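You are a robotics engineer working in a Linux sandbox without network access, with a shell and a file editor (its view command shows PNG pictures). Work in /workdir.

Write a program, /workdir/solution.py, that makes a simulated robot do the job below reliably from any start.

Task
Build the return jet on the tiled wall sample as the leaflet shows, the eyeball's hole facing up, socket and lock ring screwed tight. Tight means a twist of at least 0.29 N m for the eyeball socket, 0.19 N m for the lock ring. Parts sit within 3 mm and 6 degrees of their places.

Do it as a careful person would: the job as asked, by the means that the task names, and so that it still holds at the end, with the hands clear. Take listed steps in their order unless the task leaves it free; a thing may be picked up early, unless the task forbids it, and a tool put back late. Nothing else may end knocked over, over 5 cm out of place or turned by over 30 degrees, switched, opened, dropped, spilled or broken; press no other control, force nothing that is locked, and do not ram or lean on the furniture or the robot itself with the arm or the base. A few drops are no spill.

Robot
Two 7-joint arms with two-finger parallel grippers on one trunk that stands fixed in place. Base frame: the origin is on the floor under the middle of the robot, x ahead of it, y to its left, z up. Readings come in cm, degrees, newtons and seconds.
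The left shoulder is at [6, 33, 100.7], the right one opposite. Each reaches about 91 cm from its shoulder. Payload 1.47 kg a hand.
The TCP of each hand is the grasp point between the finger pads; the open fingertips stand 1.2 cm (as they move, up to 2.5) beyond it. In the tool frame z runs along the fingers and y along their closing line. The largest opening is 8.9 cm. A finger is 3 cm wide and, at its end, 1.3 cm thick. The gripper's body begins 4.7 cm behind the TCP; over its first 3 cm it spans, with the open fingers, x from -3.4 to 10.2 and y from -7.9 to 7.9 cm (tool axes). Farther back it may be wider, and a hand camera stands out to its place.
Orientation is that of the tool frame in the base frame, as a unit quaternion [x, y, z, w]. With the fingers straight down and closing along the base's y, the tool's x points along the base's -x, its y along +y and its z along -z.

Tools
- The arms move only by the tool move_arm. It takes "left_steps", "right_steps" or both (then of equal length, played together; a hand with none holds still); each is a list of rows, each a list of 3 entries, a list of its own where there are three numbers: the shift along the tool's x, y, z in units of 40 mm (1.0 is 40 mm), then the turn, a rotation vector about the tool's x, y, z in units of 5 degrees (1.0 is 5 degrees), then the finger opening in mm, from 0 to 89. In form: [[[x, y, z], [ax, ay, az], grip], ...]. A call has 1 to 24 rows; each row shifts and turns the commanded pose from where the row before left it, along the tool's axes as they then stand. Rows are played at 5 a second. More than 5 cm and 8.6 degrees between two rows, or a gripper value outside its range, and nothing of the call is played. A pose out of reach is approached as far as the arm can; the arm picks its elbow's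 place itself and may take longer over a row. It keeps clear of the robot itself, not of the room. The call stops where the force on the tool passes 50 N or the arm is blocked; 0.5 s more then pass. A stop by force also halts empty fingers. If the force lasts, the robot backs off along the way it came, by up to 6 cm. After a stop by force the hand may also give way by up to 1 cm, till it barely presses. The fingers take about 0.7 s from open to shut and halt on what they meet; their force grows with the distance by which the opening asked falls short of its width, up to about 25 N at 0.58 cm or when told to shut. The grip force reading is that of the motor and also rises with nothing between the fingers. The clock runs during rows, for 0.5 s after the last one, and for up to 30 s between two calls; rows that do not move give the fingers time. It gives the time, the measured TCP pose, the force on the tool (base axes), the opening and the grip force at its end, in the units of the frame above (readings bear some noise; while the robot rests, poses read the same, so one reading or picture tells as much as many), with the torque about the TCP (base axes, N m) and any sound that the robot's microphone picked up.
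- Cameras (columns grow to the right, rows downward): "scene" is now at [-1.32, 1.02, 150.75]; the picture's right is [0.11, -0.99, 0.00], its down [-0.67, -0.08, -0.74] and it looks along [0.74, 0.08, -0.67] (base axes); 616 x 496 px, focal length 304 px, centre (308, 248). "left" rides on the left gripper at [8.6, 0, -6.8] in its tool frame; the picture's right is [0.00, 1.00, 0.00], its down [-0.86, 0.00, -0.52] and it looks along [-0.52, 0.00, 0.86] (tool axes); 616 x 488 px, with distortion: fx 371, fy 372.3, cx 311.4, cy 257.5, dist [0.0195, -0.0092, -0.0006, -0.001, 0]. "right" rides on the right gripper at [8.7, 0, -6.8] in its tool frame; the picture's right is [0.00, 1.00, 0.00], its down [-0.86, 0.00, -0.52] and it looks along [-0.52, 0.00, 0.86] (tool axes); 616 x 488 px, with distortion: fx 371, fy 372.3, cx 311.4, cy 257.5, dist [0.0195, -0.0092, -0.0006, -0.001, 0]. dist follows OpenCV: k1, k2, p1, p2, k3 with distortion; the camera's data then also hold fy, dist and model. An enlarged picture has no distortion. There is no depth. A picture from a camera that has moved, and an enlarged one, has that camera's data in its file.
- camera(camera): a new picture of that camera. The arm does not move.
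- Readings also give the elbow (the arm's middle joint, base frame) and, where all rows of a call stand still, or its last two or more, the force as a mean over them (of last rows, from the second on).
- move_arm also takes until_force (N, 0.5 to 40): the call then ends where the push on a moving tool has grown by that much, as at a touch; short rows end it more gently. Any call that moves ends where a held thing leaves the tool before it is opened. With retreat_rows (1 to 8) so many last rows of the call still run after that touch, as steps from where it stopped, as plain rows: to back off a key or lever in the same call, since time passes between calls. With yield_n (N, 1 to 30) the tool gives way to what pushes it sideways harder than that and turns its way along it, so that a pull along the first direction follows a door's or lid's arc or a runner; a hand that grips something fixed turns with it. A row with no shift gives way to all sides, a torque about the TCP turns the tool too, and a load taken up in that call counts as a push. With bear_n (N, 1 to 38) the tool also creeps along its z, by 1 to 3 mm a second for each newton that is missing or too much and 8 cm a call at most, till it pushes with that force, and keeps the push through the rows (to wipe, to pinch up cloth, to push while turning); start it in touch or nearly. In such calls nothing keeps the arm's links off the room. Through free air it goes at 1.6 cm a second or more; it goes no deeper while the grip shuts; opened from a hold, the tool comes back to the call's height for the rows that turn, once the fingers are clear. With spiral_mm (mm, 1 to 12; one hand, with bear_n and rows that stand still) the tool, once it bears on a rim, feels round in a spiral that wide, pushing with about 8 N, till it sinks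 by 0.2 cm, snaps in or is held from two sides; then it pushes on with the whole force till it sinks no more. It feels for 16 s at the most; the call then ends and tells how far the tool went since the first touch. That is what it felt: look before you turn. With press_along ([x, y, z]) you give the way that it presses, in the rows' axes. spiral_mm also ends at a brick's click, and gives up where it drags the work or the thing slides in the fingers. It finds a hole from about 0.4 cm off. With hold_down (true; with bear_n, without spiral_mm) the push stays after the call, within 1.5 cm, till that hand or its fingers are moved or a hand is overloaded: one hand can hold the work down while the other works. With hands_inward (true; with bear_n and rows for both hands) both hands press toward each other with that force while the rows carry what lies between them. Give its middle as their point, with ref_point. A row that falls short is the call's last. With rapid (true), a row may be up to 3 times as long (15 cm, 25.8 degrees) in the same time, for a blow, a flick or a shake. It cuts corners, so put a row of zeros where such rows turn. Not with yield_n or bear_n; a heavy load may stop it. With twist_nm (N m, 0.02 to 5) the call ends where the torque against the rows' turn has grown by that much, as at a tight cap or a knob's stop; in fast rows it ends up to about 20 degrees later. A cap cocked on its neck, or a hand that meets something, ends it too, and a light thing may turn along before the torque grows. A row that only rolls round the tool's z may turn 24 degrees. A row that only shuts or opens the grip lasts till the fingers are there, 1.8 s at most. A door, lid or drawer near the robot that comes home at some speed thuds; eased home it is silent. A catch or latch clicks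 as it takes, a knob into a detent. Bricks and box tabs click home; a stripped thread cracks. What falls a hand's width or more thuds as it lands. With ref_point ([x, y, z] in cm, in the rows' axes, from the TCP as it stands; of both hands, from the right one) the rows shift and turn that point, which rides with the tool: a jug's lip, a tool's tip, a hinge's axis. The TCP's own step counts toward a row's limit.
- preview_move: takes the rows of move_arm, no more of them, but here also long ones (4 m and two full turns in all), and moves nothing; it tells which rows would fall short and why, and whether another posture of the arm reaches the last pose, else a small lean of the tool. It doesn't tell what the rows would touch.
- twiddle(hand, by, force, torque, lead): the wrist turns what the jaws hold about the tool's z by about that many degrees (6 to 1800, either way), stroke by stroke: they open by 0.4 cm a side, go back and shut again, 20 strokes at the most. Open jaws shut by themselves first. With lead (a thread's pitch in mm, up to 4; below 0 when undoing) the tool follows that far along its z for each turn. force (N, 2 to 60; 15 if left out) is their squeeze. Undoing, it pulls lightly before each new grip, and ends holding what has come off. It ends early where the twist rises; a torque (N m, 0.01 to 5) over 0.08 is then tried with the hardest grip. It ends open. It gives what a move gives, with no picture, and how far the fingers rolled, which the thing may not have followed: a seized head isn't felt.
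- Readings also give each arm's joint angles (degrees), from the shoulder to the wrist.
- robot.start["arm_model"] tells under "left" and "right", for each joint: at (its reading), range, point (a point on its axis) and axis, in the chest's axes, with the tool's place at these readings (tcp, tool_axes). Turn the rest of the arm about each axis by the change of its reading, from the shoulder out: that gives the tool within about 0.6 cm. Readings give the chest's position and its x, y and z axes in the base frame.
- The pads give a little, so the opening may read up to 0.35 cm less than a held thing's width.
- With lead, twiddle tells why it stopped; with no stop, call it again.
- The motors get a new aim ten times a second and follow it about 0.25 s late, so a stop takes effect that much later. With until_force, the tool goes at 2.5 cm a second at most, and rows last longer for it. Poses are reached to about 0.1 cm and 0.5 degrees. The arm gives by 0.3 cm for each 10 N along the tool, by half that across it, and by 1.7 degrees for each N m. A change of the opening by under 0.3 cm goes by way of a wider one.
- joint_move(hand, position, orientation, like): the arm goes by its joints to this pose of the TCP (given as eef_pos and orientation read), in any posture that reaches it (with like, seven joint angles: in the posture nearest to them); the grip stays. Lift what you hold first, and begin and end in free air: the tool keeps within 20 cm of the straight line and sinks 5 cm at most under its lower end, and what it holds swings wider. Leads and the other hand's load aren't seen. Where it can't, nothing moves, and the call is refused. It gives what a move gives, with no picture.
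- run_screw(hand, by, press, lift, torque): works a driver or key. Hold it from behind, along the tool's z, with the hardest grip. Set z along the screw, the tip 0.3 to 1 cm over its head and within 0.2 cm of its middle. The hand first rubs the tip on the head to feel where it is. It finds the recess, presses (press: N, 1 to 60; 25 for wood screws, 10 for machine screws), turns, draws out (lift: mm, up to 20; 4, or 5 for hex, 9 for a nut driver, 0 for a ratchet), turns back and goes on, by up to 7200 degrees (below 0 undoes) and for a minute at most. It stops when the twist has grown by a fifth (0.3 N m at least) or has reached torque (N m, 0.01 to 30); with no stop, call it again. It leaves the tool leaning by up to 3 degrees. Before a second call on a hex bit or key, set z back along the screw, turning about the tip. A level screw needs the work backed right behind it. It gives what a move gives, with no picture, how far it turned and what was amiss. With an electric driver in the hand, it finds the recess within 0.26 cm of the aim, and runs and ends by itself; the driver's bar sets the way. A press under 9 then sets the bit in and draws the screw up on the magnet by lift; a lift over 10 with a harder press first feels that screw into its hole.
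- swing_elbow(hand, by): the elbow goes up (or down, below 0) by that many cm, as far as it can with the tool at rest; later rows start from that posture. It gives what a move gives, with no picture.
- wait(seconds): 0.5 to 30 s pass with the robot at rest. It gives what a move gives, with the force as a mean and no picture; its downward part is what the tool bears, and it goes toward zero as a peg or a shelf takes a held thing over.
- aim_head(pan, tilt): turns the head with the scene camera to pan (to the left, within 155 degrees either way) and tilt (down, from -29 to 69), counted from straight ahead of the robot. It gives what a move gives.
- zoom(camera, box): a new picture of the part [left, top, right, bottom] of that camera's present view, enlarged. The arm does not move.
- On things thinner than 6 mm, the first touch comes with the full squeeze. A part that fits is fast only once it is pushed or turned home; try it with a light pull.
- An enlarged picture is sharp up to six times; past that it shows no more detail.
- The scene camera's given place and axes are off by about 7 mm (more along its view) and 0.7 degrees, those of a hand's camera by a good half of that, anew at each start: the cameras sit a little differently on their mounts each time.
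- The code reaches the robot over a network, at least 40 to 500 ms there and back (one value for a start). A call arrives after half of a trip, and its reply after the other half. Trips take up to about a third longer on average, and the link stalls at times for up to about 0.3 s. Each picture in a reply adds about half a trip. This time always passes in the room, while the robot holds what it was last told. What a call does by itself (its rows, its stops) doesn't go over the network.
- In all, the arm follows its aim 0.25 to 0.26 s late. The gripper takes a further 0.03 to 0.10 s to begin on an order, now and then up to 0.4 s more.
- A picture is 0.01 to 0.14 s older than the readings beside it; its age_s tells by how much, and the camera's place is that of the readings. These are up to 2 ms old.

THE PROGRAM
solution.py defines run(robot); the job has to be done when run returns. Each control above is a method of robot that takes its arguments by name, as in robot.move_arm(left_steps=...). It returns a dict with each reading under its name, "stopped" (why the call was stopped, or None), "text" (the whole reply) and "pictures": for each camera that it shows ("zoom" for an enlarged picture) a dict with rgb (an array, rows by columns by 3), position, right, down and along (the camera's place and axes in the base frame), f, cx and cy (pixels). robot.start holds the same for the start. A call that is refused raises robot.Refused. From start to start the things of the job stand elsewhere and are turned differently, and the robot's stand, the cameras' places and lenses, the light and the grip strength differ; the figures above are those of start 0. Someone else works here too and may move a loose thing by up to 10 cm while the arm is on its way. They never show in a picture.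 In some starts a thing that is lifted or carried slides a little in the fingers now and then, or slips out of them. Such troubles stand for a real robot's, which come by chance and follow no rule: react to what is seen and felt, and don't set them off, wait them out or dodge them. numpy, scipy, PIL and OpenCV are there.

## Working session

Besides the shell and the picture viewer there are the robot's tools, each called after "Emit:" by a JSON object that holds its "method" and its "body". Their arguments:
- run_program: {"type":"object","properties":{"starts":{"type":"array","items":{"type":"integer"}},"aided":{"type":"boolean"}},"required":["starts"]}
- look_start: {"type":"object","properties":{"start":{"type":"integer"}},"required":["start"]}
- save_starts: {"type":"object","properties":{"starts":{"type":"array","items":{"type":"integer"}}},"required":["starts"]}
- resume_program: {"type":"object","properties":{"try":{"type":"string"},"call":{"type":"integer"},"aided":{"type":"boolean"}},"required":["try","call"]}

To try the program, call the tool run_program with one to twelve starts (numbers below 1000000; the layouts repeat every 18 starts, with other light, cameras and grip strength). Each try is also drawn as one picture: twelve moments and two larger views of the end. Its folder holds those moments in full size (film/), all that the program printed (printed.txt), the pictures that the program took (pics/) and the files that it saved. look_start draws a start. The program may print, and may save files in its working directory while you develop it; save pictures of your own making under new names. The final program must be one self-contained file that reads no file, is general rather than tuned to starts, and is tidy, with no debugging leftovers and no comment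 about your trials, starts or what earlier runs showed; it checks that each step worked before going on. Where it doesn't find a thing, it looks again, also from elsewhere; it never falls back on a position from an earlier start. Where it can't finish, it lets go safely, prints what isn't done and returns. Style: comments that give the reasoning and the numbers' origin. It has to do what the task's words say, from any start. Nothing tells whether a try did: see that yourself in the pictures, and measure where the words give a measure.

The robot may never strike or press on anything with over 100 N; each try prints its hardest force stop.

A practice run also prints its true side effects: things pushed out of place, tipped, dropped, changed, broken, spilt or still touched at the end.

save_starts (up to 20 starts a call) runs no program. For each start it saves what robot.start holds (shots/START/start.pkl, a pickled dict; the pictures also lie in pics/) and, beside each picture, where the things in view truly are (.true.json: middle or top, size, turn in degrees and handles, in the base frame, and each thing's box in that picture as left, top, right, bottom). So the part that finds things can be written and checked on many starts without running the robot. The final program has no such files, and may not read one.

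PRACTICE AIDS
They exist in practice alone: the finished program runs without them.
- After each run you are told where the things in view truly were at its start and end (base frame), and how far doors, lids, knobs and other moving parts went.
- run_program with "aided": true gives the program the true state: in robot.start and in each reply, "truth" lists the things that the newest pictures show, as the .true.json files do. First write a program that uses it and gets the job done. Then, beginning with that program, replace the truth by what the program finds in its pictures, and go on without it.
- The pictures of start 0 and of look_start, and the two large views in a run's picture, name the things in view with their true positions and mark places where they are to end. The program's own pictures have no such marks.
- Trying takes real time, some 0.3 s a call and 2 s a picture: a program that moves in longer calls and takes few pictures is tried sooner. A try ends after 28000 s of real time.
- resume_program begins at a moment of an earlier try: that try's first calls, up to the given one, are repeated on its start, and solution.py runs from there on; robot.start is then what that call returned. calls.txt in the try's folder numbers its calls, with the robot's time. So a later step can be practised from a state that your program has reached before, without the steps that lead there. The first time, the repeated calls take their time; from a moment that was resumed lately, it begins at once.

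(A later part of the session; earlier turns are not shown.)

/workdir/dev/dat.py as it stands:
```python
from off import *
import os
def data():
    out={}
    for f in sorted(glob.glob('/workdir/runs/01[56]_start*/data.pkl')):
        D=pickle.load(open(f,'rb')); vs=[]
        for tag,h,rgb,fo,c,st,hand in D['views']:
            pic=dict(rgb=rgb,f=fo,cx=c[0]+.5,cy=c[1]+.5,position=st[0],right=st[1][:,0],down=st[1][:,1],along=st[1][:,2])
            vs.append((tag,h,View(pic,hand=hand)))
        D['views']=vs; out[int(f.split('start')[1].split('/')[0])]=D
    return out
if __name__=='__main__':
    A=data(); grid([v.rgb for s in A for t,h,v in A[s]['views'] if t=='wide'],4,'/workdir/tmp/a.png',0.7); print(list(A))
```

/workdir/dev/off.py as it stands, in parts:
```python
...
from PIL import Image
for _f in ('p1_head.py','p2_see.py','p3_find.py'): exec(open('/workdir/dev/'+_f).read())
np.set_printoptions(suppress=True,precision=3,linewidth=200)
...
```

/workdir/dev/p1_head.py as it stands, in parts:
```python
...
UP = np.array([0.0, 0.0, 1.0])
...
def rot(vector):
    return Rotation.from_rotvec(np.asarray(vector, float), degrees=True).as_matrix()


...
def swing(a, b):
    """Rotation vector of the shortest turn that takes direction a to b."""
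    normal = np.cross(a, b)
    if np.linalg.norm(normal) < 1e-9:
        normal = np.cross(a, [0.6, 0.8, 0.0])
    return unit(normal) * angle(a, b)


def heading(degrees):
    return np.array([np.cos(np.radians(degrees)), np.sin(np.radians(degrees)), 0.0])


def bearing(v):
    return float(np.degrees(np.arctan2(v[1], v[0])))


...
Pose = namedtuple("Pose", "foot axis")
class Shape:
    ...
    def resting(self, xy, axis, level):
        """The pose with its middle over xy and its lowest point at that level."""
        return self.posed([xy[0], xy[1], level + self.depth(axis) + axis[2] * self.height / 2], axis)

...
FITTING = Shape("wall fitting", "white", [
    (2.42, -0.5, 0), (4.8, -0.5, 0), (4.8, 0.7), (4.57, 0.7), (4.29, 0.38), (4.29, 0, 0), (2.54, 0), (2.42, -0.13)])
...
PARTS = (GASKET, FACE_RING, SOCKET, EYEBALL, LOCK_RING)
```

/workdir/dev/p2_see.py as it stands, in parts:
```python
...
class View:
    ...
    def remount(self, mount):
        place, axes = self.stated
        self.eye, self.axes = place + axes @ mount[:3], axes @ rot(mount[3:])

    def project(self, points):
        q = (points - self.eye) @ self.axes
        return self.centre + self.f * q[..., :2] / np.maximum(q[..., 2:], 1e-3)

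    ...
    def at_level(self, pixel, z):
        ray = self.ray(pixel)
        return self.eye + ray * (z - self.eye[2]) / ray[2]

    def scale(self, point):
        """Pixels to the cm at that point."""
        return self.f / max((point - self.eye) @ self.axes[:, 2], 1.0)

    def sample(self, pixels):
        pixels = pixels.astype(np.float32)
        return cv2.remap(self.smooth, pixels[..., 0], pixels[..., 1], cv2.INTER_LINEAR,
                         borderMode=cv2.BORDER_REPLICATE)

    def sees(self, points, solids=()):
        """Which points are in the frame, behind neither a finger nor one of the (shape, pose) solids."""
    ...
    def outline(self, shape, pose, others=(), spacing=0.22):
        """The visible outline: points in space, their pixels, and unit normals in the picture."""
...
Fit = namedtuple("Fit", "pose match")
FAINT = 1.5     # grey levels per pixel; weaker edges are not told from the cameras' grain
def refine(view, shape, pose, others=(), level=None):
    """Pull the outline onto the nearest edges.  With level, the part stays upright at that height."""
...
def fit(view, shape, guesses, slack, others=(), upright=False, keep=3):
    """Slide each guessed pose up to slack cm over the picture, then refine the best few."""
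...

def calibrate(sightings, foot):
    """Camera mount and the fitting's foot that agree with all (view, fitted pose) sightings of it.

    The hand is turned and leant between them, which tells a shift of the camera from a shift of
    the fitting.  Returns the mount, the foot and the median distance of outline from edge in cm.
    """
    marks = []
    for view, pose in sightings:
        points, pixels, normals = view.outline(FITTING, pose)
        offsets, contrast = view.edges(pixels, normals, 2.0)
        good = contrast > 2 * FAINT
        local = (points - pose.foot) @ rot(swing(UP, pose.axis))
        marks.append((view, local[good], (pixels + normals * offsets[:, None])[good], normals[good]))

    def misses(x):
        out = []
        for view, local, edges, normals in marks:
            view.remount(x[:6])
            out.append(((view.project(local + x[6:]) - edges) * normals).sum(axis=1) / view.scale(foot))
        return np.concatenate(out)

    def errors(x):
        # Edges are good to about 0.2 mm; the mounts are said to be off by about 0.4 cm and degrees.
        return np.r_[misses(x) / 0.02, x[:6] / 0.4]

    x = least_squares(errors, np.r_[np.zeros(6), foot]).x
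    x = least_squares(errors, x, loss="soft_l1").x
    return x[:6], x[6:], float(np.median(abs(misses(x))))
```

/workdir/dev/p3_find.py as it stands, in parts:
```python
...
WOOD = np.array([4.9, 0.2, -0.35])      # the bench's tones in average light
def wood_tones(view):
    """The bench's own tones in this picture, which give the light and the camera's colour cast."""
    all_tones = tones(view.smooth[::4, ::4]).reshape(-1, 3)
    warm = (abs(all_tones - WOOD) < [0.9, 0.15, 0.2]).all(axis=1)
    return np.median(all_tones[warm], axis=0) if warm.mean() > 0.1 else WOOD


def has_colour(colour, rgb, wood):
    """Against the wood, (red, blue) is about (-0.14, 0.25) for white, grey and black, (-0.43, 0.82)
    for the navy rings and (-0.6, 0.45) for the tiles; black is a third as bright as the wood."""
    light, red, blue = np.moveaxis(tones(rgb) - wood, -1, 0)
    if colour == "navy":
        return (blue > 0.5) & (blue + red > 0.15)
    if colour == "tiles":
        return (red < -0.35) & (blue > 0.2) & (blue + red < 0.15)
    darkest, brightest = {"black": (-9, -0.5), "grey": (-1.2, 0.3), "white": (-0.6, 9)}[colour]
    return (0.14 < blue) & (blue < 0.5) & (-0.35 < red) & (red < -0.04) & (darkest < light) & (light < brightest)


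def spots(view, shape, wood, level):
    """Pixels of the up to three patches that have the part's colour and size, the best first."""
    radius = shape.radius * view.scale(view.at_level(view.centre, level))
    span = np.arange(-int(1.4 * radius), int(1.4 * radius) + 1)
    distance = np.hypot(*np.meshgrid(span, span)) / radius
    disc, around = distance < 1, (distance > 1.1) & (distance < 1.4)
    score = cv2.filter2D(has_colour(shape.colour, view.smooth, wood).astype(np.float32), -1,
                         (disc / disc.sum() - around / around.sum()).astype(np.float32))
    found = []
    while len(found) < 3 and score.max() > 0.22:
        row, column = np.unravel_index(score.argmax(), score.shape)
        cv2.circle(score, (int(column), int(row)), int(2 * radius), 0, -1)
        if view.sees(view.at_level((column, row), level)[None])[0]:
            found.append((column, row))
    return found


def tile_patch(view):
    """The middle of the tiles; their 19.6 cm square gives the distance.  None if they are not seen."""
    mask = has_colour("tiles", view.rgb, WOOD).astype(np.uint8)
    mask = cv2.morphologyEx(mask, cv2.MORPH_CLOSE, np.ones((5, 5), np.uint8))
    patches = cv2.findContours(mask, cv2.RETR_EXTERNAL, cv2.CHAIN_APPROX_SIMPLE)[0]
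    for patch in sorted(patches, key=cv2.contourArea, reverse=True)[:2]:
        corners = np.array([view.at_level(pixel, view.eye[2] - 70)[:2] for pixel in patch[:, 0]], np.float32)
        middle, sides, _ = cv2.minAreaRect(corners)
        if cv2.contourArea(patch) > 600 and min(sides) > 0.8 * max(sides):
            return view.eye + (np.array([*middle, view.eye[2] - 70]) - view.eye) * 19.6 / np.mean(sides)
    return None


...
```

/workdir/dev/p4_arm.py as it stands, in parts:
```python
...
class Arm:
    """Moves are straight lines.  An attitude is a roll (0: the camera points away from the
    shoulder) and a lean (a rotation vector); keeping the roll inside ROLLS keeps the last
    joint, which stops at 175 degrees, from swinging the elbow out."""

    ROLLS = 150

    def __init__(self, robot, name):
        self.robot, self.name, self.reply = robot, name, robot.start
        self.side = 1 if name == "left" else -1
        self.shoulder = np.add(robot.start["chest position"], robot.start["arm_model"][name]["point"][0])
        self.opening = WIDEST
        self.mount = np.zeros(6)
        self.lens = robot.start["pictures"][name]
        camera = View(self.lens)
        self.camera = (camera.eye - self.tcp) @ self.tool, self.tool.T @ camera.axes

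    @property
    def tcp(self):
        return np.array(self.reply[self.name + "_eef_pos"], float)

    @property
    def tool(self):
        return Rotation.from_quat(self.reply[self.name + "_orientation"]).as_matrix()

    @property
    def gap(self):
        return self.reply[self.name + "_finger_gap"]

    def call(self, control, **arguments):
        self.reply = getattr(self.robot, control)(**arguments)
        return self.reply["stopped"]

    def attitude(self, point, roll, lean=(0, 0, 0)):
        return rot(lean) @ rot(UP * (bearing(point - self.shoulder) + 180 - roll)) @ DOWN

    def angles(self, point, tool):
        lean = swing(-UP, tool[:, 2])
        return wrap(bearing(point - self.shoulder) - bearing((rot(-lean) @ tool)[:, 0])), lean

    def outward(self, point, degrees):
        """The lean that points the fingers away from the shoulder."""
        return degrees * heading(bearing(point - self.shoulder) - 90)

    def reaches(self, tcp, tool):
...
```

View /workdir/tmp/a.png

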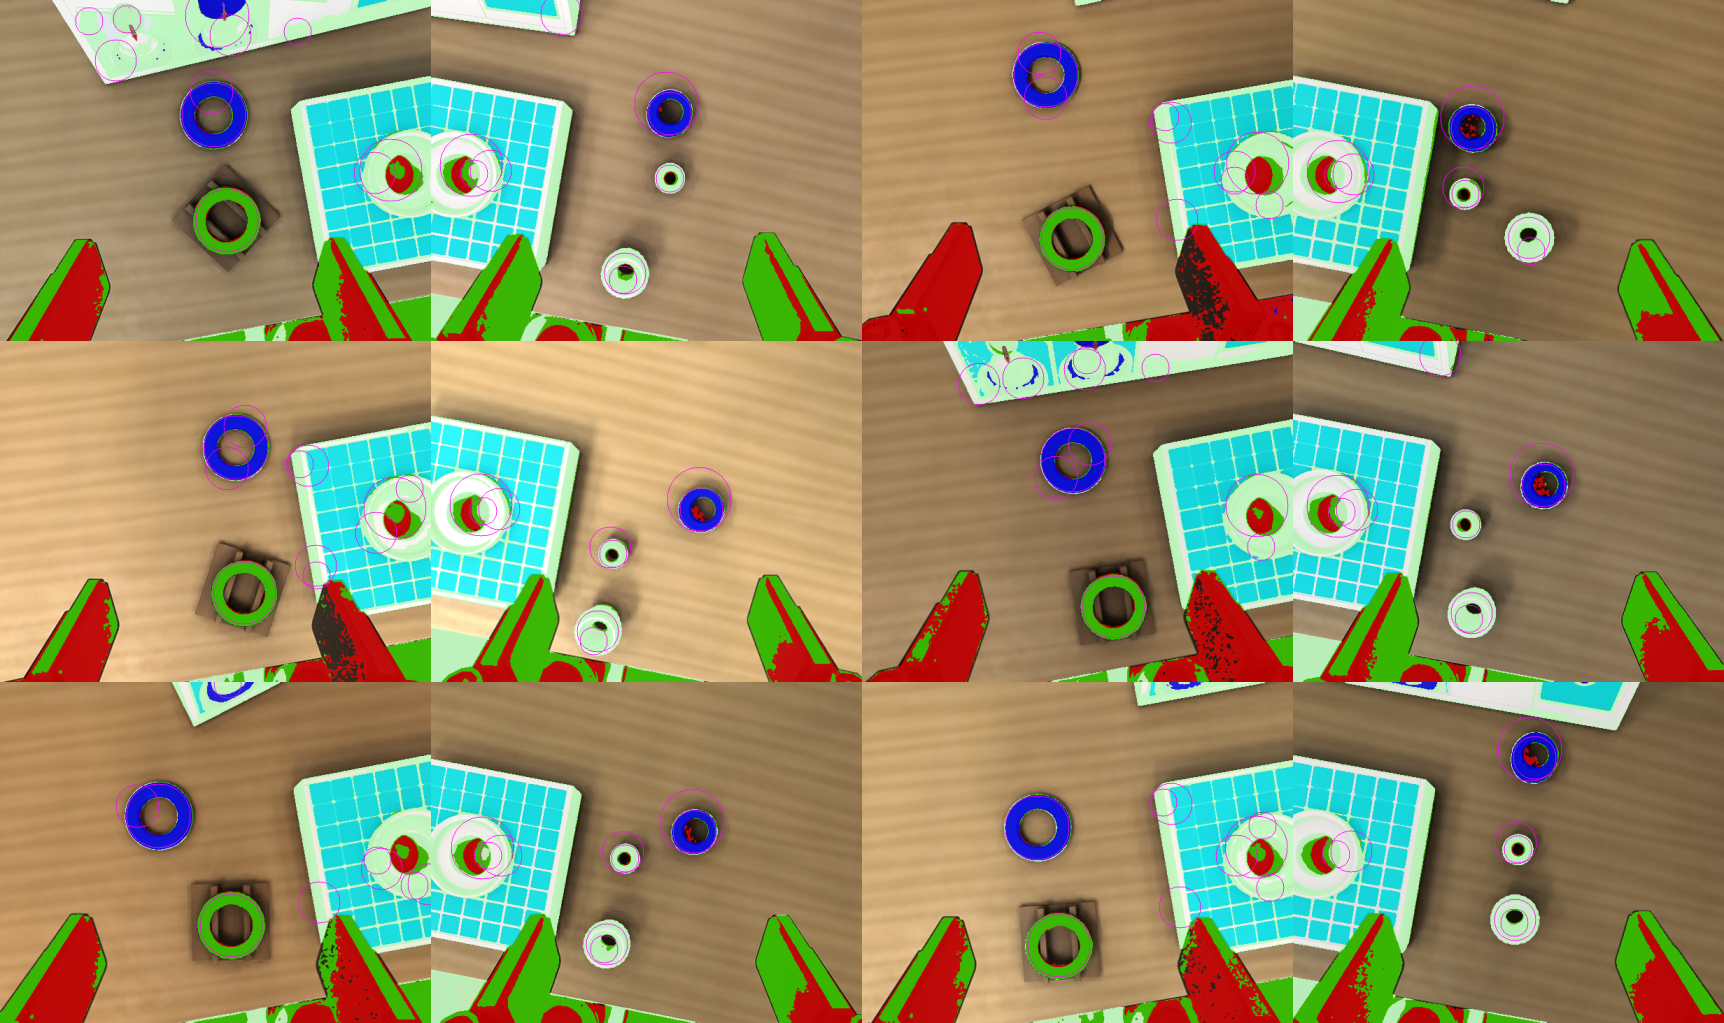

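```bash
cd /workdir/dev && python - <<'EOF'
s=open('p3_find.py').read()
s=s.replace("their 19.6 cm square","their 19.2 cm square").replace("* 19.6 /","* 19.2 /")
s=s.replace('''    if colour == "navy":''','''    if colour == "wood":
        return (blue < 0.14) & (red > -0.1)
    if colour == "navy":''')
a=s.index('def spots'); b=s.index('def tile_patch')
s=s[:a]+'''def spots(view, shape, wood, level):
    """Up to three patches of the part's colour and size, best first: (pixel, whether wood is round it)."""
    radius = shape.radius * view.scale(view.at_level(view.centre, level))
    span = np.arange(-int(1.4 * radius), int(1.4 * radius) + 1)
    distance = np.hypot(*np.meshgrid(span, span)) / radius
    disc, around = distance < 1, (distance > 1.1) & (distance < 1.4)
    coloured, wooden = (has_colour(c, view.smooth, wood).astype(np.float32) for c in (shape.colour, "wood"))
    score = cv2.filter2D(coloured, -1, disc / disc.sum() - around / around.sum())
    wooden = cv2.filter2D(wooden, -1, around / around.sum())
    found = []
    while len(found) < 3 and score.max() > 0.22:
        row, column = np.unravel_index(score.argmax(), score.shape)
        cv2.circle(score, (int(column), int(row)), int(2 * radius), 0, -1)
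        if view.sees(view.at_level((column, row), level)[None])[0]:
            found.append(((column, row), wooden[row, column] > 0.3))
    return found


def recognise(view, shape, guesses, slack, wood, others=()):
    """The fit of the part near one of the guesses; its match is 0 where the colour is not the part's."""
    found = fit(view, shape, guesses, slack, others)
    skin = shape.skin(found.pose)
    skin = skin[view.sees(skin, [(shape, found.pose), *others])]
    if len(skin) < 4 or has_colour(shape.colour, view.sample(view.project(skin)[None]), wood).mean() < 0.5:
        return Fit(found.pose, 0.0)
    return found


'''+s[b:]
open('p3_find.py','w').write(s)

s=open('p2_see.py').read()
a=s.index('def calibrate')
s=s[:a]+'''def calibrate(sightings, foot, felt):
    """Camera mount and the fitting's foot that agree with all (view, fitted pose) sightings of it.

    The hand is turned and leant between them, which tells a shift of the camera from a shift of
    the fitting.  felt says that the foot's height is known by touch.  Returns the mount, the foot
    and the median distance of outline from edge.
    """
    marks = []
    for view, pose in sightings:
        points, pixels, normals = view.outline(FITTING, pose)
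        offsets, contrast = view.edges(pixels, normals, 2.0)
        good = contrast > 2 * FAINT
        local = (points - pose.foot) @ rot(swing(UP, pose.axis))
        marks.append((view, local[good], (pixels + normals * offsets[:, None])[good], normals[good]))

    def misses(x):
        out = []
        for view, local, edges, normals in marks:
            view.remount(x[:6])
            out.append(((view.project(local + x[6:]) - edges) * normals).sum(axis=1) / view.scale(foot))
        return np.concatenate(out)

    def errors(x):
        # The arm's own error of about 0.03 cm is common to the some 300 edges of a view, so each
        # counts as if good to 0.3; the mounts are said to be off by about 0.4 cm and degrees.
        return np.r_[misses(x) / 0.3, x[:6] / 0.4, (x[8] - foot[2]) / (0.01 if felt else 10)]

    x = least_squares(errors, np.r_[np.zeros(6), foot]).x
    return x[:6], x[6:], float(np.median(abs(misses(x))))
'''
open('p2_see.py','w').write(s)

s=open('p4_arm.py').read()
s=s.replace("ROLLS = 150","ROLLS = 160")
s=s.replace('''    def outward(self, point, degrees):
        """The lean that points the fingers away from the shoulder."""
        return degrees * heading(bearing(point - self.shoulder) - 90)
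''','''    def pitched(self, point, roll, pitch):
        """The attitude leant about the closing line; a pitch over 0 raises the camera's side."""
        return self.attitude(point, roll, pitch * heading(bearing(point - self.shoulder) - roll - 90))
''')
s=s.replace('''    def call(self''','''    @property
    def roll(self):
        return self.angles(self.tcp, self.tool)[0]

    def call(self''')
s=s.replace('''        self.mount = np.zeros(6)
''','''        self.mount, self.wood = np.zeros(6), WOOD
''')
open('p4_arm.py','w').write(s)
EOF
cat > g8.py <<'EOF'
from dat import *
A=data(); MM={}; E=[]
for s,D in A.items():
    for h in ('left','right'):
        V=[v for t,hh,v in D['views'] if t=='cal' and hh==h]; F=np.array([65.5,0,78.3])
        S=[(v,fit(v,FITTING,[Pose(F+UP*d,UP) for d in (-0.6,0,0.6)],2.0).pose) for v in V[:3]]
        m0,foot0,e=calibrate(S,F,True); V[3].remount(m0); f=fit(V[3],FITTING,[Pose(foot0,UP)],0.5)
        S=[(v,refine(v,FITTING,Pose(foot0,UP)).pose) for v in V[:3]]+[(V[3],f.pose)]
        m,foot,e=calibrate(S,F,True); print(s,h,'near',f.pose.foot-foot0,'%.2f'%f.match,m,foot-F,'%.3f'%e); MM[s,h]=m
        W=[v for t,hh,v in D['views'] if t=='wide' and hh==h][0]; w=wood_tones(W); out='    '
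        for t,hh,v in D['views']:
            for p in PARTS:
                if t==p.name and hh==h:
                    v.remount(m); T=D['T'][t]; pose=Pose(np.array([*T['centre'][:2],T['foot_top_z'][0]]),UP)
                    f=recognise(v,p,[pose],2.0,w); E.append(f.pose.foot-pose.foot); out+='%s %.2f ('%(t[:9],f.match)
                    for q in PARTS:
                        if q is not p: out+='%.2f/%.2f '%(fit(v,q,[pose],2.0).match,recognise(v,q,[pose],2.0,w).match)
                    out+='inv %.2f) '%fit(v,p,[p.resting(pose.foot,-UP,pose.foot[2])],2.0).match
        print(out)
print(np.mean(E,0),np.std(E,0))
pickle.dump(MM,open('MM.pkl','wb'))
EOF
python g8.py
```

```text
10 left near [-0.027 -0.018 -0.001] 0.96 [ 0.255 -0.181  0.274 -0.049  0.167  0.249] [-0.115 -0.022  0.   ] 0.005
    rubber ga 0.74 (0.37/0.00 0.35/0.00 0.35/0.00 0.25/0.00 inv 0.75) face ring 0.89 (0.65/0.00 0.37/0.00 0.26/0.00 0.38/0.00 inv 0.92) 
10 right near [-0.038 -0.014  0.007] 0.95 [ 0.226  0.021  0.126  0.017  0.172 -0.102] [-0.033  0.017 -0.002] 0.009
    eyeball s 0.89 (0.32/0.00 0.23/0.00 0.50/0.50 0.54/0.00 inv 0.51) jet eyeba 0.97 (0.10/0.00 0.10/0.00 0.32/0.00 0.26/0.00 inv 0.97) lock ring 0.88 (0.23/0.00 0.24/0.00 0.29/0.00 0.35/0.00 inv 0.57) 
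0 left near [-0.03  -0.023 -0.036] 0.93 [-0.079  0.293 -0.308 -0.003  0.202  0.036] [-0.053  0.016 -0.   ] 0.006
    rubber ga 0.75 (0.33/0.00 0.34/0.00 0.30/0.00 0.20/0.00 inv 0.74) face ring 0.93 (0.59/0.00 0.31/0.00 0.40/0.00 0.24/0.24 inv 0.85) 
0 right near [-0.023  0.003  0.002] 0.89 [-0.179 -0.088  0.492  0.302 -0.054 -0.12 ] [ 0.023  0.012 -0.001] 0.007
    eyeball s 0.84 (0.29/0.00 0.26/0.00 0.38/0.38 0.55/0.00 inv 0.52) jet eyeba 0.96 (0.11/0.00 0.11/0.00 0.22/0.00 0.18/0.00 inv 0.96) lock ring 0.85 (0.29/0.00 0.23/0.00 0.27/0.00 0.38/0.00 inv 0.48) 
14 left near [-0.024  0.004 -0.03 ] 0.94 [-0.005 -0.308 -0.307  0.08   0.166 -0.116] [-0.037  0.028 -0.   ] 0.006
    rubber ga 0.73 (0.37/0.00 0.33/0.00 0.34/0.00 0.21/0.00 inv 0.72) face ring 0.90 (0.64/0.00 0.36/0.00 0.40/0.00 0.30/0.30 inv 0.91) 
14 right near [-0.07  0.03 -0.03] 0.88 [-0.237 -0.176 -0.648 -0.113 -0.131 -0.377] [ 0.037  0.029 -0.001] 0.011
    eyeball s 0.85 (0.29/0.00 0.29/0.00 0.44/0.44 0.45/0.00 inv 0.45) jet eyeba 0.95 (0.15/0.00 0.10/0.00 0.21/0.00 0.23/0.00 inv 0.94) lock ring 0.86 (0.25/0.00 0.24/0.00 0.22/0.00 0.59/0.00 inv 0.54) 
15 left near [-0.018 -0.027 -0.006] 0.93 [-0.277  0.186 -0.249  0.488 -0.114  0.216] [-0.1   -0.055 -0.002] 0.009
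    rubber ga 0.69 (0.36/0.00 0.30/0.00 0.30/0.00 0.25/0.00 inv 0.69) face ring 0.85 (0.65/0.00 0.30/0.00 0.27/0.00 0.34/0.00 inv 0.88) 
15 right near [ 0.025 -0.028  0.021] 0.93 [-0.444  0.17   0.257  0.144  0.161  0.182] [-0.028  0.005 -0.001] 0.006
    eyeball s 0.87 (0.30/0.00 0.25/0.00 0.48/0.48 0.56/0.00 inv 0.55) jet eyeba 0.98 (0.11/0.00 0.11/0.00 0.25/0.00 0.26/0.00 inv 0.98) lock ring 0.93 (0.25/0.00 0.24/0.00 0.26/0.00 0.39/0.00 inv 0.67) 
16 left near [-0.027  0.04   0.037] 0.95 [ 0.367  0.17   0.641  0.093 -0.63   0.289] [ 0.052 -0.074 -0.002] 0.014
    rubber ga 0.71 (0.36/0.00 0.28/0.00 0.27/0.00 0.18/0.00 inv 0.72) face ring 0.89 (0.62/0.00 0.34/0.00 0.34/0.00 0.39/0.00 inv 0.81) 
16 right near [-0.022  0.032 -0.013] 0.94 [-0.384  0.073 -0.222  0.456 -0.397 -0.193] [-0.009 -0.041 -0.002] 0.008
    eyeball s 0.88 (0.26/0.00 0.25/0.00 0.49/0.49 0.57/0.00 inv 0.48) jet eyeba 0.99 (0.13/0.00 0.13/0.00 0.20/0.00 0.16/0.00 inv 0.98) lock ring 0.90 (0.22/0.00 0.19/0.00 0.26/0.00 0.58/0.00 inv 0.74) 
2 left near [-0.031  0.008  0.038] 0.94 [ 0.07  -0.105  0.244 -0.279  0.089  0.057] [-0.09   0.051 -0.   ] 0.007
    rubber ga 0.63 (0.39/0.00 0.31/0.00 0.27/0.00 0.19/0.00 inv 0.62) face ring 0.95 (0.62/0.00 0.33/0.00 0.28/0.00 0.26/0.26 inv 0.96) 
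2 right near [ 0.023 -0.008 -0.034] 0.94 [0.034 0.311 0.663 0.317 0.094 0.16 ] [0.004 0.019 0.   ] 0.006
    eyeball s 0.87 (0.26/0.00 0.21/0.00 0.38/0.38 0.51/0.00 inv 0.63) jet eyeba 0.95 (0.12/0.00 0.09/0.00 0.33/0.33 0.13/0.00 inv 0.95) lock ring 0.84 (0.25/0.00 0.15/0.00 0.27/0.00 0.29/0.00 inv 0.40) 
4 left near [-0.008  0.012 -0.016] 0.92 [-0.108  0.046 -0.078  0.226 -0.077 -0.116] [-0.039 -0.074 -0.001] 0.005
    rubber ga 0.67 (0.36/0.00 0.30/0.00 0.28/0.00 0.20/0.00 inv 0.68) face ring 0.92 (0.67/0.00 0.38/0.00 0.24/0.00 0.32/0.00 inv 0.91) 
4 right near [-0.016  0.001 -0.004] 0.95 [-0.108 -0.253 -0.792  0.151 -0.119  0.001] [-0.025  0.006 -0.001] 0.006
    eyeball s 0.84 (0.29/0.00 0.22/0.00 0.42/0.42 0.51/0.00 inv 0.55) jet eyeba 0.98 (0.12/0.00 0.11/0.00 0.25/0.00 0.20/0.00 inv 0.99) lock ring 0.84 (0.33/0.00 0.23/0.00 0.22/0.00 0.43/0.00 inv 0.48) 
9 left near [-0.023 -0.098  0.029] 0.93 [ 0.402  0.074  0.305  0.026 -0.127  0.811] [-0.08   0.014  0.001] 0.018
    rubber ga 0.68 (0.40/0.00 0.35/0.00 0.31/0.00 0.23/0.00 inv 0.70) face ring 0.93 (0.70/0.00 0.31/0.00 0.32/0.00 0.26/0.00 inv 0.95) 
9 right near [-0.021 -0.064  0.023] 0.95 [-0.092  0.371  0.281  0.222  0.651 -0.016] [-0.035  0.009 -0.003] 0.015
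    eyeball s 0.85 (0.31/0.00 0.23/0.00 0.43/0.43 0.58/0.00 inv 0.64) jet eyeba 0.96 (0.12/0.00 0.09/0.00 0.34/0.34 0.25/0.00 inv 0.97) lock ring 0.85 (0.22/0.00 0.16/0.00 0.21/0.00 0.32/0.00 inv 0.44) 
[ 0.006  0.001 -0.016] [0.078 0.095 0.051]
```

```bash
cd /workdir/dev && wc -l p*.py && cat p1_head.py p2_see.py
```

```text
  183 p1_head.py
  183 p2_see.py
   83 p3_find.py
  127 p4_arm.py
  576 total
"""Build the return jet: gasket, face ring, socket, eyeball, lock ring, in the leaflet's order.

Every part is a body of revolution, so each is found by fitting its turned outline to the
edges in an enlarged picture.  Lengths are in cm, angles in degrees, all in the base frame.
"""
from collections import namedtuple

import cv2
import numpy as np
from scipy.optimize import least_squares
from scipy.spatial.transform import Rotation

UP = np.array([0.0, 0.0, 1.0])


class Trouble(Exception):
    """A step did not work; the text says what was seen or felt."""


# ---------------------------------------------------------------- geometry

def unit(v):
    v = np.asarray(v, float)
    return v / np.maximum(np.linalg.norm(v, axis=-1, keepdims=True), 1e-12)


def rot(vector):
    return Rotation.from_rotvec(np.asarray(vector, float), degrees=True).as_matrix()


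def rotvec(matrix):
    return Rotation.from_matrix(matrix).as_rotvec(degrees=True)


def angle(a, b):
    return float(np.degrees(np.arccos(np.clip(unit(a) @ unit(b), -1, 1))))


def swing(a, b):
    """Rotation vector of the shortest turn that takes direction a to b."""
    normal = np.cross(a, b)
    if np.linalg.norm(normal) < 1e-9:
        normal = np.cross(a, [0.6, 0.8, 0.0])
    return unit(normal) * angle(a, b)


def heading(degrees):
    return np.array([np.cos(np.radians(degrees)), np.sin(np.radians(degrees)), 0.0])


def bearing(v):
    return float(np.degrees(np.arctan2(v[1], v[0])))


def wrap(degrees):
    return (degrees + 180) % 360 - 180


def apart(a, b):
    """Horizontal distance."""
    return float(np.hypot(a[0] - b[0], a[1] - b[1]))


# Where a part is: the middle of its underside, and the direction of its top.
Pose = namedtuple("Pose", "foot axis")


class Shape:
    """A body of revolution, given by its section as (radius, height) corners, anticlockwise.

    A corner with a third entry of 0 is rounded, fluted or threaded and shows no clean circle.
    """

    CELL = 0.02

    def __init__(self, name, colour, section):
        self.name, self.colour = name, colour
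        self.section = np.array([corner[:2] for corner in section], float)
        self.sharp = np.array([len(corner) == 2 for corner in section])
        self.radius, self.height = self.section.max(axis=0)
        self.low = self.section[:, 1].min()
        cells = np.round((self.section - [0, self.low]) / self.CELL).astype(np.int32) + 4
        solid = np.zeros(cells.max(axis=0)[::-1] + 5, np.uint8)
        cv2.fillPoly(solid, [cells], 1)
        # Shrunk a little, so that a point on the surface does not hide itself.
        self.solid = cv2.erode(solid, np.ones((3, 3), np.uint8)).astype(bool)

    def middle(self, pose):
        return pose.foot + pose.axis * self.height / 2

    def posed(self, middle, axis):
        return Pose(np.asarray(middle, float) - axis * self.height / 2, axis)

    def depth(self, axis):
        """How far the lowest point lies under the foot."""
        side = np.hypot(axis[0], axis[1])
        return float(np.max(self.section[:, 0] * side - self.section[:, 1] * axis[2]))

    def resting(self, xy, axis, level):
        """The pose with its middle over xy and its lowest point at that level."""
        return self.posed([xy[0], xy[1], level + self.depth(axis) + axis[2] * self.height / 2], axis)

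    def hides(self, pose, points, eye):
        """Which of the points this body hides from the eye."""
        rays = unit(eye - points)
        nearest = np.einsum("ij,ij->i", self.middle(pose) - points, rays)
        span = np.hypot(self.radius, self.height)
        steps = np.maximum(nearest - span, 0.1)[:, None] + np.arange(0, 2 * span, 0.12)
        q = (points - pose.foot)[:, None] + rays[:, None] * steps[..., None]
        z = q @ pose.axis
        r = np.sqrt(np.maximum((q * q).sum(axis=-1) - z * z, 0))
        rows = np.clip((z - self.low) / self.CELL + 4.5, 0, self.solid.shape[0] - 1).astype(int)
        columns = np.clip(r / self.CELL + 4.5, 0, self.solid.shape[1] - 1).astype(int)
        return self.solid[rows, columns].any(axis=1)

    def outline(self, pose, eye, spacing):
        """Points and tangents of the circles and silhouettes that face the eye."""
        frame = rot(swing(UP, pose.axis))
        ex, ey, ez = (eye - pose.foot) @ frame
        points, tangents = [], []
        for r, z in self.section[self.sharp]:
            phi = np.linspace(0, 2 * np.pi, int(2 * np.pi * r / spacing), endpoint=False)
            points.append(np.c_[r * np.cos(phi), r * np.sin(phi), z + 0 * phi])
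            tangents.append(np.c_[-np.sin(phi), np.cos(phi), 0 * phi])
        for a, b in zip(self.section, np.roll(self.section, -1, axis=0)):
            dr, dz = unit(b - a)
            if dz < 0.2:
                continue
            # An outer cone is seen edge-on where its normal stands square to the line of sight.
            cosine = (dz * a[0] + dr * (ez - a[1])) / (dz * max(np.hypot(ex, ey), 1e-6))
            if abs(cosine) < 1:
                count = max(1, round(np.linalg.norm(b - a) / spacing))
                r, z = (a + np.outer((np.arange(count) + 0.5) / count, b - a)).T
                for phi in np.arctan2(ey, ex) + np.arccos(cosine) * np.array([-1, 1]):
                    points.append(np.c_[r * np.cos(phi), r * np.sin(phi), z])
                    tangents.append(np.tile([dr * np.cos(phi), dr * np.sin(phi), dz], (count, 1)))
        return np.vstack(points) @ frame.T + pose.foot, np.vstack(tangents) @ frame.T

    def skin(self, pose):
        """Points spread over the surface, for checking its colour."""
        ends = np.roll(self.section, -1, axis=0)
        wide = np.linalg.norm(ends - self.section, axis=1) > 0.3
        r, z = ((self.section + ends) / 2)[wide].T[:, :, None]
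        phi = np.radians(np.arange(0, 360, 20))
        local = np.stack([r * np.cos(phi), r * np.sin(phi), z + 0 * phi], axis=-1).reshape(-1, 3)
        return local @ rot(swing(UP, pose.axis)).T + pose.foot


class Ball(Shape):
    """The eyeball: a sphere with a bore, flattened alike at both ends."""

    def __init__(self, name, colour, radius, height, bore):
        limit = np.arcsin(height / 2 / radius)
        arc = [(radius * np.cos(a), height / 2 + radius * np.sin(a), 0) for a in np.linspace(-limit, limit, 9)]
        super().__init__(name, colour, [(bore, 0), arc[0][:2], *arc[1:-1], arc[-1][:2], (bore, height)])

    def outline(self, pose, eye, spacing):
        points, tangents = super().outline(pose, eye, spacing)
        middle = self.middle(pose)
        flats = abs((points - middle) @ pose.axis) > self.height / 2 - 1e-6
        # A sphere's silhouette is a circle, slightly nearer to the eye than its middle.
        share = self.radius / np.linalg.norm(eye - middle)
        frame = rot(swing(UP, eye - middle))
        phi = np.linspace(0, 2 * np.pi, int(2 * np.pi * self.radius / spacing), endpoint=False)
        side = np.sqrt(1 - share ** 2)
        rim = self.radius * np.c_[side * np.cos(phi), side * np.sin(phi), share + 0 * phi] @ frame.T
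        along = np.c_[-np.sin(phi), np.cos(phi), 0 * phi] @ frame.T
        there = abs(rim @ pose.axis) < self.height / 2
        return np.vstack([points[flats], middle + rim[there]]), np.vstack([tangents[flats], along[there]])


# Sections measured in close-ups from several sides.  The fitting's foot is the floor of its recess.
FITTING = Shape("wall fitting", "white", [
    (2.42, -0.5, 0), (4.8, -0.5, 0), (4.8, 0.7), (4.57, 0.7), (4.29, 0.38), (4.29, 0, 0), (2.54, 0), (2.42, -0.13)])
GASKET = Shape("rubber gasket", "black", [(2.58, 0), (4.18, 0), (4.18, 0.32), (2.58, 0.32)])
FACE_RING = Shape("face ring", "navy", [(2.49, 0), (4.19, 0), (4.19, 0.71), (3.8, 1.02), (2.68, 1.02), (2.49, 0.81)])
SOCKET = Shape("eyeball socket", "white", [
    (1.21, 0), (2.1, 0, 0), (2.33, 0.28), (2.33, 2.4, 0), (2.8, 2.4, 0), (2.8, 3.25, 0), (2.38, 3.3, 0),
    (2.38, 4.24), (2.28, 4.38), (2.01, 4.38), (2.01, 4.11), (1.21, 2.99)])
EYEBALL = Ball("jet eyeball", "grey", radius=1.9, height=2.9, bore=0.89)
LOCK_RING = Shape("lock ring", "navy", [
    (2.49, 0), (2.85, 0), (2.85, 1.4), (2.6, 2.2), (1.71, 2.2), (1.71, 1.9, 0), (2.49, 1.5, 0)])
PARTS = (GASKET, FACE_RING, SOCKET, EYEBALL, LOCK_RING)


# ---------------------------------------------------------------- pictures and outline fitting

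def tip_depth(gap):
    """How far the fingertips stand beyond the TCP: each swings on a 5.5 cm link (checked by touch)."""
    return np.sqrt(5.5 ** 2 - (gap / 2 - 0.9) ** 2) - 2.98


class View:
    """One picture with its camera.  mount corrects the camera's stated place: a shift and a turn
    in its own axes.  hand is (TCP, tool axes, opening) where fingers reach into the picture."""

    def __init__(self, picture, mount=np.zeros(6), hand=None):
        self.rgb = np.asarray(picture["rgb"])
        self.size = np.array(self.rgb.shape[1::-1])
        self.f = picture["f"]
        self.centre = np.array([picture["cx"], picture["cy"]]) - 0.5
        self.stated = (np.asarray(picture["position"], float),
                       np.array([picture[k] for k in ("right", "down", "along")], float).T)
        self.hand = hand
        self.smooth = cv2.GaussianBlur(self.rgb.astype(np.float32), (0, 0), 1.0)
        self.remount(mount)

    def remount(self, mount):
        place, axes = self.stated
        self.eye, self.axes = place + axes @ mount[:3], axes @ rot(mount[3:])

    def project(self, points):
        q = (points - self.eye) @ self.axes
        return self.centre + self.f * q[..., :2] / np.maximum(q[..., 2:], 1e-3)

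    def ray(self, pixel):
        return unit(self.axes @ np.append((np.asarray(pixel) - self.centre) / self.f, 1))

    def at_level(self, pixel, z):
        ray = self.ray(pixel)
        return self.eye + ray * (z - self.eye[2]) / ray[2]

    def scale(self, point):
        """Pixels to the cm at that point."""
        return self.f / max((point - self.eye) @ self.axes[:, 2], 1.0)

    def sample(self, pixels):
        pixels = pixels.astype(np.float32)
        return cv2.remap(self.smooth, pixels[..., 0], pixels[..., 1], cv2.INTER_LINEAR,
                         borderMode=cv2.BORDER_REPLICATE)

    def sees(self, points, solids=()):
        """Which points are in the frame, behind neither a finger nor one of the (shape, pose) solids."""
        pixels = self.project(points)
        seen = ((pixels > 3) & (pixels < self.size - 4)).all(axis=1)
        if self.hand is not None:
            tcp, tool, gap = self.hand
            start, way = (points - tcp) @ tool, (self.eye - points) @ tool + 1e-9
            for side in (-1, 1):
                for length, thickness in ((0.0, 1.4), (3.0, 3.5)):
                    a = (np.array([-1.6, side * (gap / 2 - 0.05), -6]) - start) / way
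                    b = (np.array([1.6, side * (gap / 2 + thickness), tip_depth(gap) + 0.1 - length]) - start) / way
                    seen &= np.minimum(a, b).max(axis=1) > np.minimum(np.maximum(a, b).min(axis=1), 1)
        for shape, pose in solids:
            if seen.any():
                seen[seen] = ~shape.hides(pose, points[seen], self.eye)
        return seen

    def outline(self, shape, pose, others=(), spacing=0.22):
        """The visible outline: points in space, their pixels, and unit normals in the picture."""
        points, tangents = shape.outline(pose, self.eye, spacing)
        seen = self.sees(points, [(shape, pose), *others])
        points, tangents = points[seen], tangents[seen]
        pixels = self.project(points)
        along = unit(self.project(points + 0.01 * tangents) - pixels)
        return points, pixels, along[:, ::-1] * [1, -1]

    def edges(self, pixels, normals, reach):
        """For each pixel, the offset to the best edge across it within reach, and that edge's
        contrast in grey levels per pixel, less any contrast that runs the other way."""
        offsets = np.arange(-np.ceil(reach) - 1, np.ceil(reach) + 1.1, 0.5)
        line = pixels[:, None] + normals[:, None] * offsets[:, None]
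        aside = normals[:, None, ::-1] * [1, -1]
        before, after = self.sample(line - aside), self.sample(line + aside)
        colours = (before + after) / 2
        slope = np.linalg.norm(colours[:, 2:] - colours[:, :-2], axis=-1)
        a, b, c, offsets = slope[:, :-2], slope[:, 1:-1], slope[:, 2:], offsets[2:-2]
        contrast = np.where((b >= a) & (b >= c), b - np.linalg.norm(after - before, axis=-1)[:, 2:-2] / 2, 0)
        best = np.arange(len(pixels)), (np.sqrt(contrast.clip(0)) * np.exp(-(offsets / reach) ** 2)).argmax(axis=1)
        between = 0.25 * (a - c)[best] / np.minimum((a - 2 * b + c)[best], -1e-6)
        return offsets[best[1]] + between.clip(-0.25, 0.25), contrast[best]

    def edge_maps(self, shrink):
        """Edge strength across each of 12 directions in the shrunk picture, saturating at 1."""
        small = cv2.resize(self.smooth, None, fx=shrink, fy=shrink, interpolation=cv2.INTER_AREA)
        gx, gy = (cv2.Sobel(small, cv2.CV_32F, *d, scale=1 / 8) for d in ((1, 0), (0, 1)))
        across = [np.linalg.norm(gx * np.cos(a) + gy * np.sin(a), axis=-1) for a in np.arange(12) * np.pi / 12]
        clean = [np.maximum(across[k] - 2 * across[(k + 6) % 12], 0) for k in range(12)]
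        return [cv2.GaussianBlur((m / (m + 5)).astype(np.float32), (0, 0), 0.8) for m in clean]


# A fitted pose, and the share of the visible outline that lies on an edge in the picture.
Fit = namedtuple("Fit", "pose match")
FAINT = 1.5     # grey levels per pixel; weaker edges are not told from the cameras' grain


def refine(view, shape, pose, others=(), level=None):
    """Pull the outline onto the nearest edges.  With level, the part stays upright at that height."""
    free = [0, 1] if level is not None else [0, 1, 2, 3, 4]
    scale = view.scale(shape.middle(pose))
    for reach in (0.16, 0.12, 0.08, 0.06, 0.04, 0.04):
        reach = max(reach * scale, 2.0)
        points, pixels, normals = view.outline(shape, pose, others)
        if len(points) < 25:
            return Fit(pose, 0.0)
        offsets, contrast = view.edges(pixels, normals, reach)
        middle, frame = shape.middle(pose), rot(swing(UP, pose.axis))
        motions = [*np.eye(3), *(np.cross(frame[:, k], points - middle) * np.pi / 180 for k in (0, 1))]
        slopes = np.stack([((view.project(points + 0.01 * motions[k]) - pixels) * normals).sum(axis=1) * 100
                           for k in free], axis=1)
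        step = np.zeros(5)
        for _ in range(5):
            weight = contrast.clip(0, 4 * FAINT) / (4 * FAINT) / (1 + (3 * (slopes @ step[free] - offsets) / reach) ** 2)
            damping = np.diag(np.array([1, 1, 1, 0.01, 0.01])[free])
            step[free] = np.linalg.solve((slopes.T * weight) @ slopes + damping, (slopes.T * weight) @ offsets)
        pose = shape.posed(middle + step[:3], rot(frame[:, :2] @ step[3:]) @ pose.axis)
    on_edge = (contrast > FAINT) & (abs(slopes @ step[free] - offsets) < max(0.03 * scale, 1.0))
    return Fit(pose, float(on_edge.mean()))


def fit(view, shape, guesses, slack, others=(), upright=False, keep=3):
    """Slide each guessed pose up to slack cm over the picture, then refine the best few."""
    middle = shape.middle(guesses[0])
    shrink = min(1.0, 13 / view.scale(middle))
    margin = int(slack * view.scale(middle) * shrink) + 1
    maps = [np.pad(m, margin + 1) for m in view.edge_maps(shrink)]
    found = []
    for guess in guesses:
        _, pixels, normals = view.outline(shape, guess, others, spacing=0.35)
        if len(pixels) < 15:
            continue
        corners = np.round((pixels + 0.5) * shrink + 0.5).astype(int)
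        bins = np.round(np.arctan2(normals[:, 1], normals[:, 0]) * 12 / np.pi).astype(int) % 12
        total = sum(maps[k][v:v + 2 * margin + 1, u:u + 2 * margin + 1] for (u, v), k in zip(corners, bins))
        v, u = np.unravel_index(total.argmax(), total.shape)
        middle = shape.middle(guess)
        pixel = view.project(middle) + (np.array([u, v]) - margin) / shrink
        if upright or slack > 1.5:
            middle = view.at_level(pixel, middle[2])
        else:
            middle = view.eye + view.ray(pixel) * np.linalg.norm(middle - view.eye)
        found.append((total.max() / (len(pixels) + 20), shape.posed(middle, guess.axis)))
    found.sort(key=lambda entry: -entry[0])
    fits = [refine(view, shape, pose, others, pose.foot[2] if upright else None) for _, pose in found[:keep]]
    return max(fits, key=lambda f: f.match, default=Fit(guesses[0], 0.0))


def calibrate(sightings, foot, felt):
    """Camera mount and the fitting's foot that agree with all (view, fitted pose) sightings of it.

    The hand is turned and leant between them, which tells a shift of the camera from a shift of
    the fitting.  felt says that the foot's height is known by touch.  Returns the mount, the foot
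    and the median distance of outline from edge.
    """
    marks = []
    for view, pose in sightings:
        points, pixels, normals = view.outline(FITTING, pose)
        offsets, contrast = view.edges(pixels, normals, 2.0)
        good = contrast > 2 * FAINT
        local = (points - pose.foot) @ rot(swing(UP, pose.axis))
        marks.append((view, local[good], (pixels + normals * offsets[:, None])[good], normals[good]))

    def misses(x):
        out = []
        for view, local, edges, normals in marks:
            view.remount(x[:6])
            out.append(((view.project(local + x[6:]) - edges) * normals).sum(axis=1) / view.scale(foot))
        return np.concatenate(out)

    def errors(x):
        # The arm's own error of about 0.03 cm is common to the some 300 edges of a view, so each
        # counts as if good to 0.3; the mounts are said to be off by about 0.4 cm and degrees.
        return np.r_[misses(x) / 0.3, x[:6] / 0.4, (x[8] - foot[2]) / (0.01 if felt else 10)]

    x = least_squares(errors, np.r_[np.zeros(6), foot]).x
    return x[:6], x[6:], float(np.median(abs(misses(x))))
```

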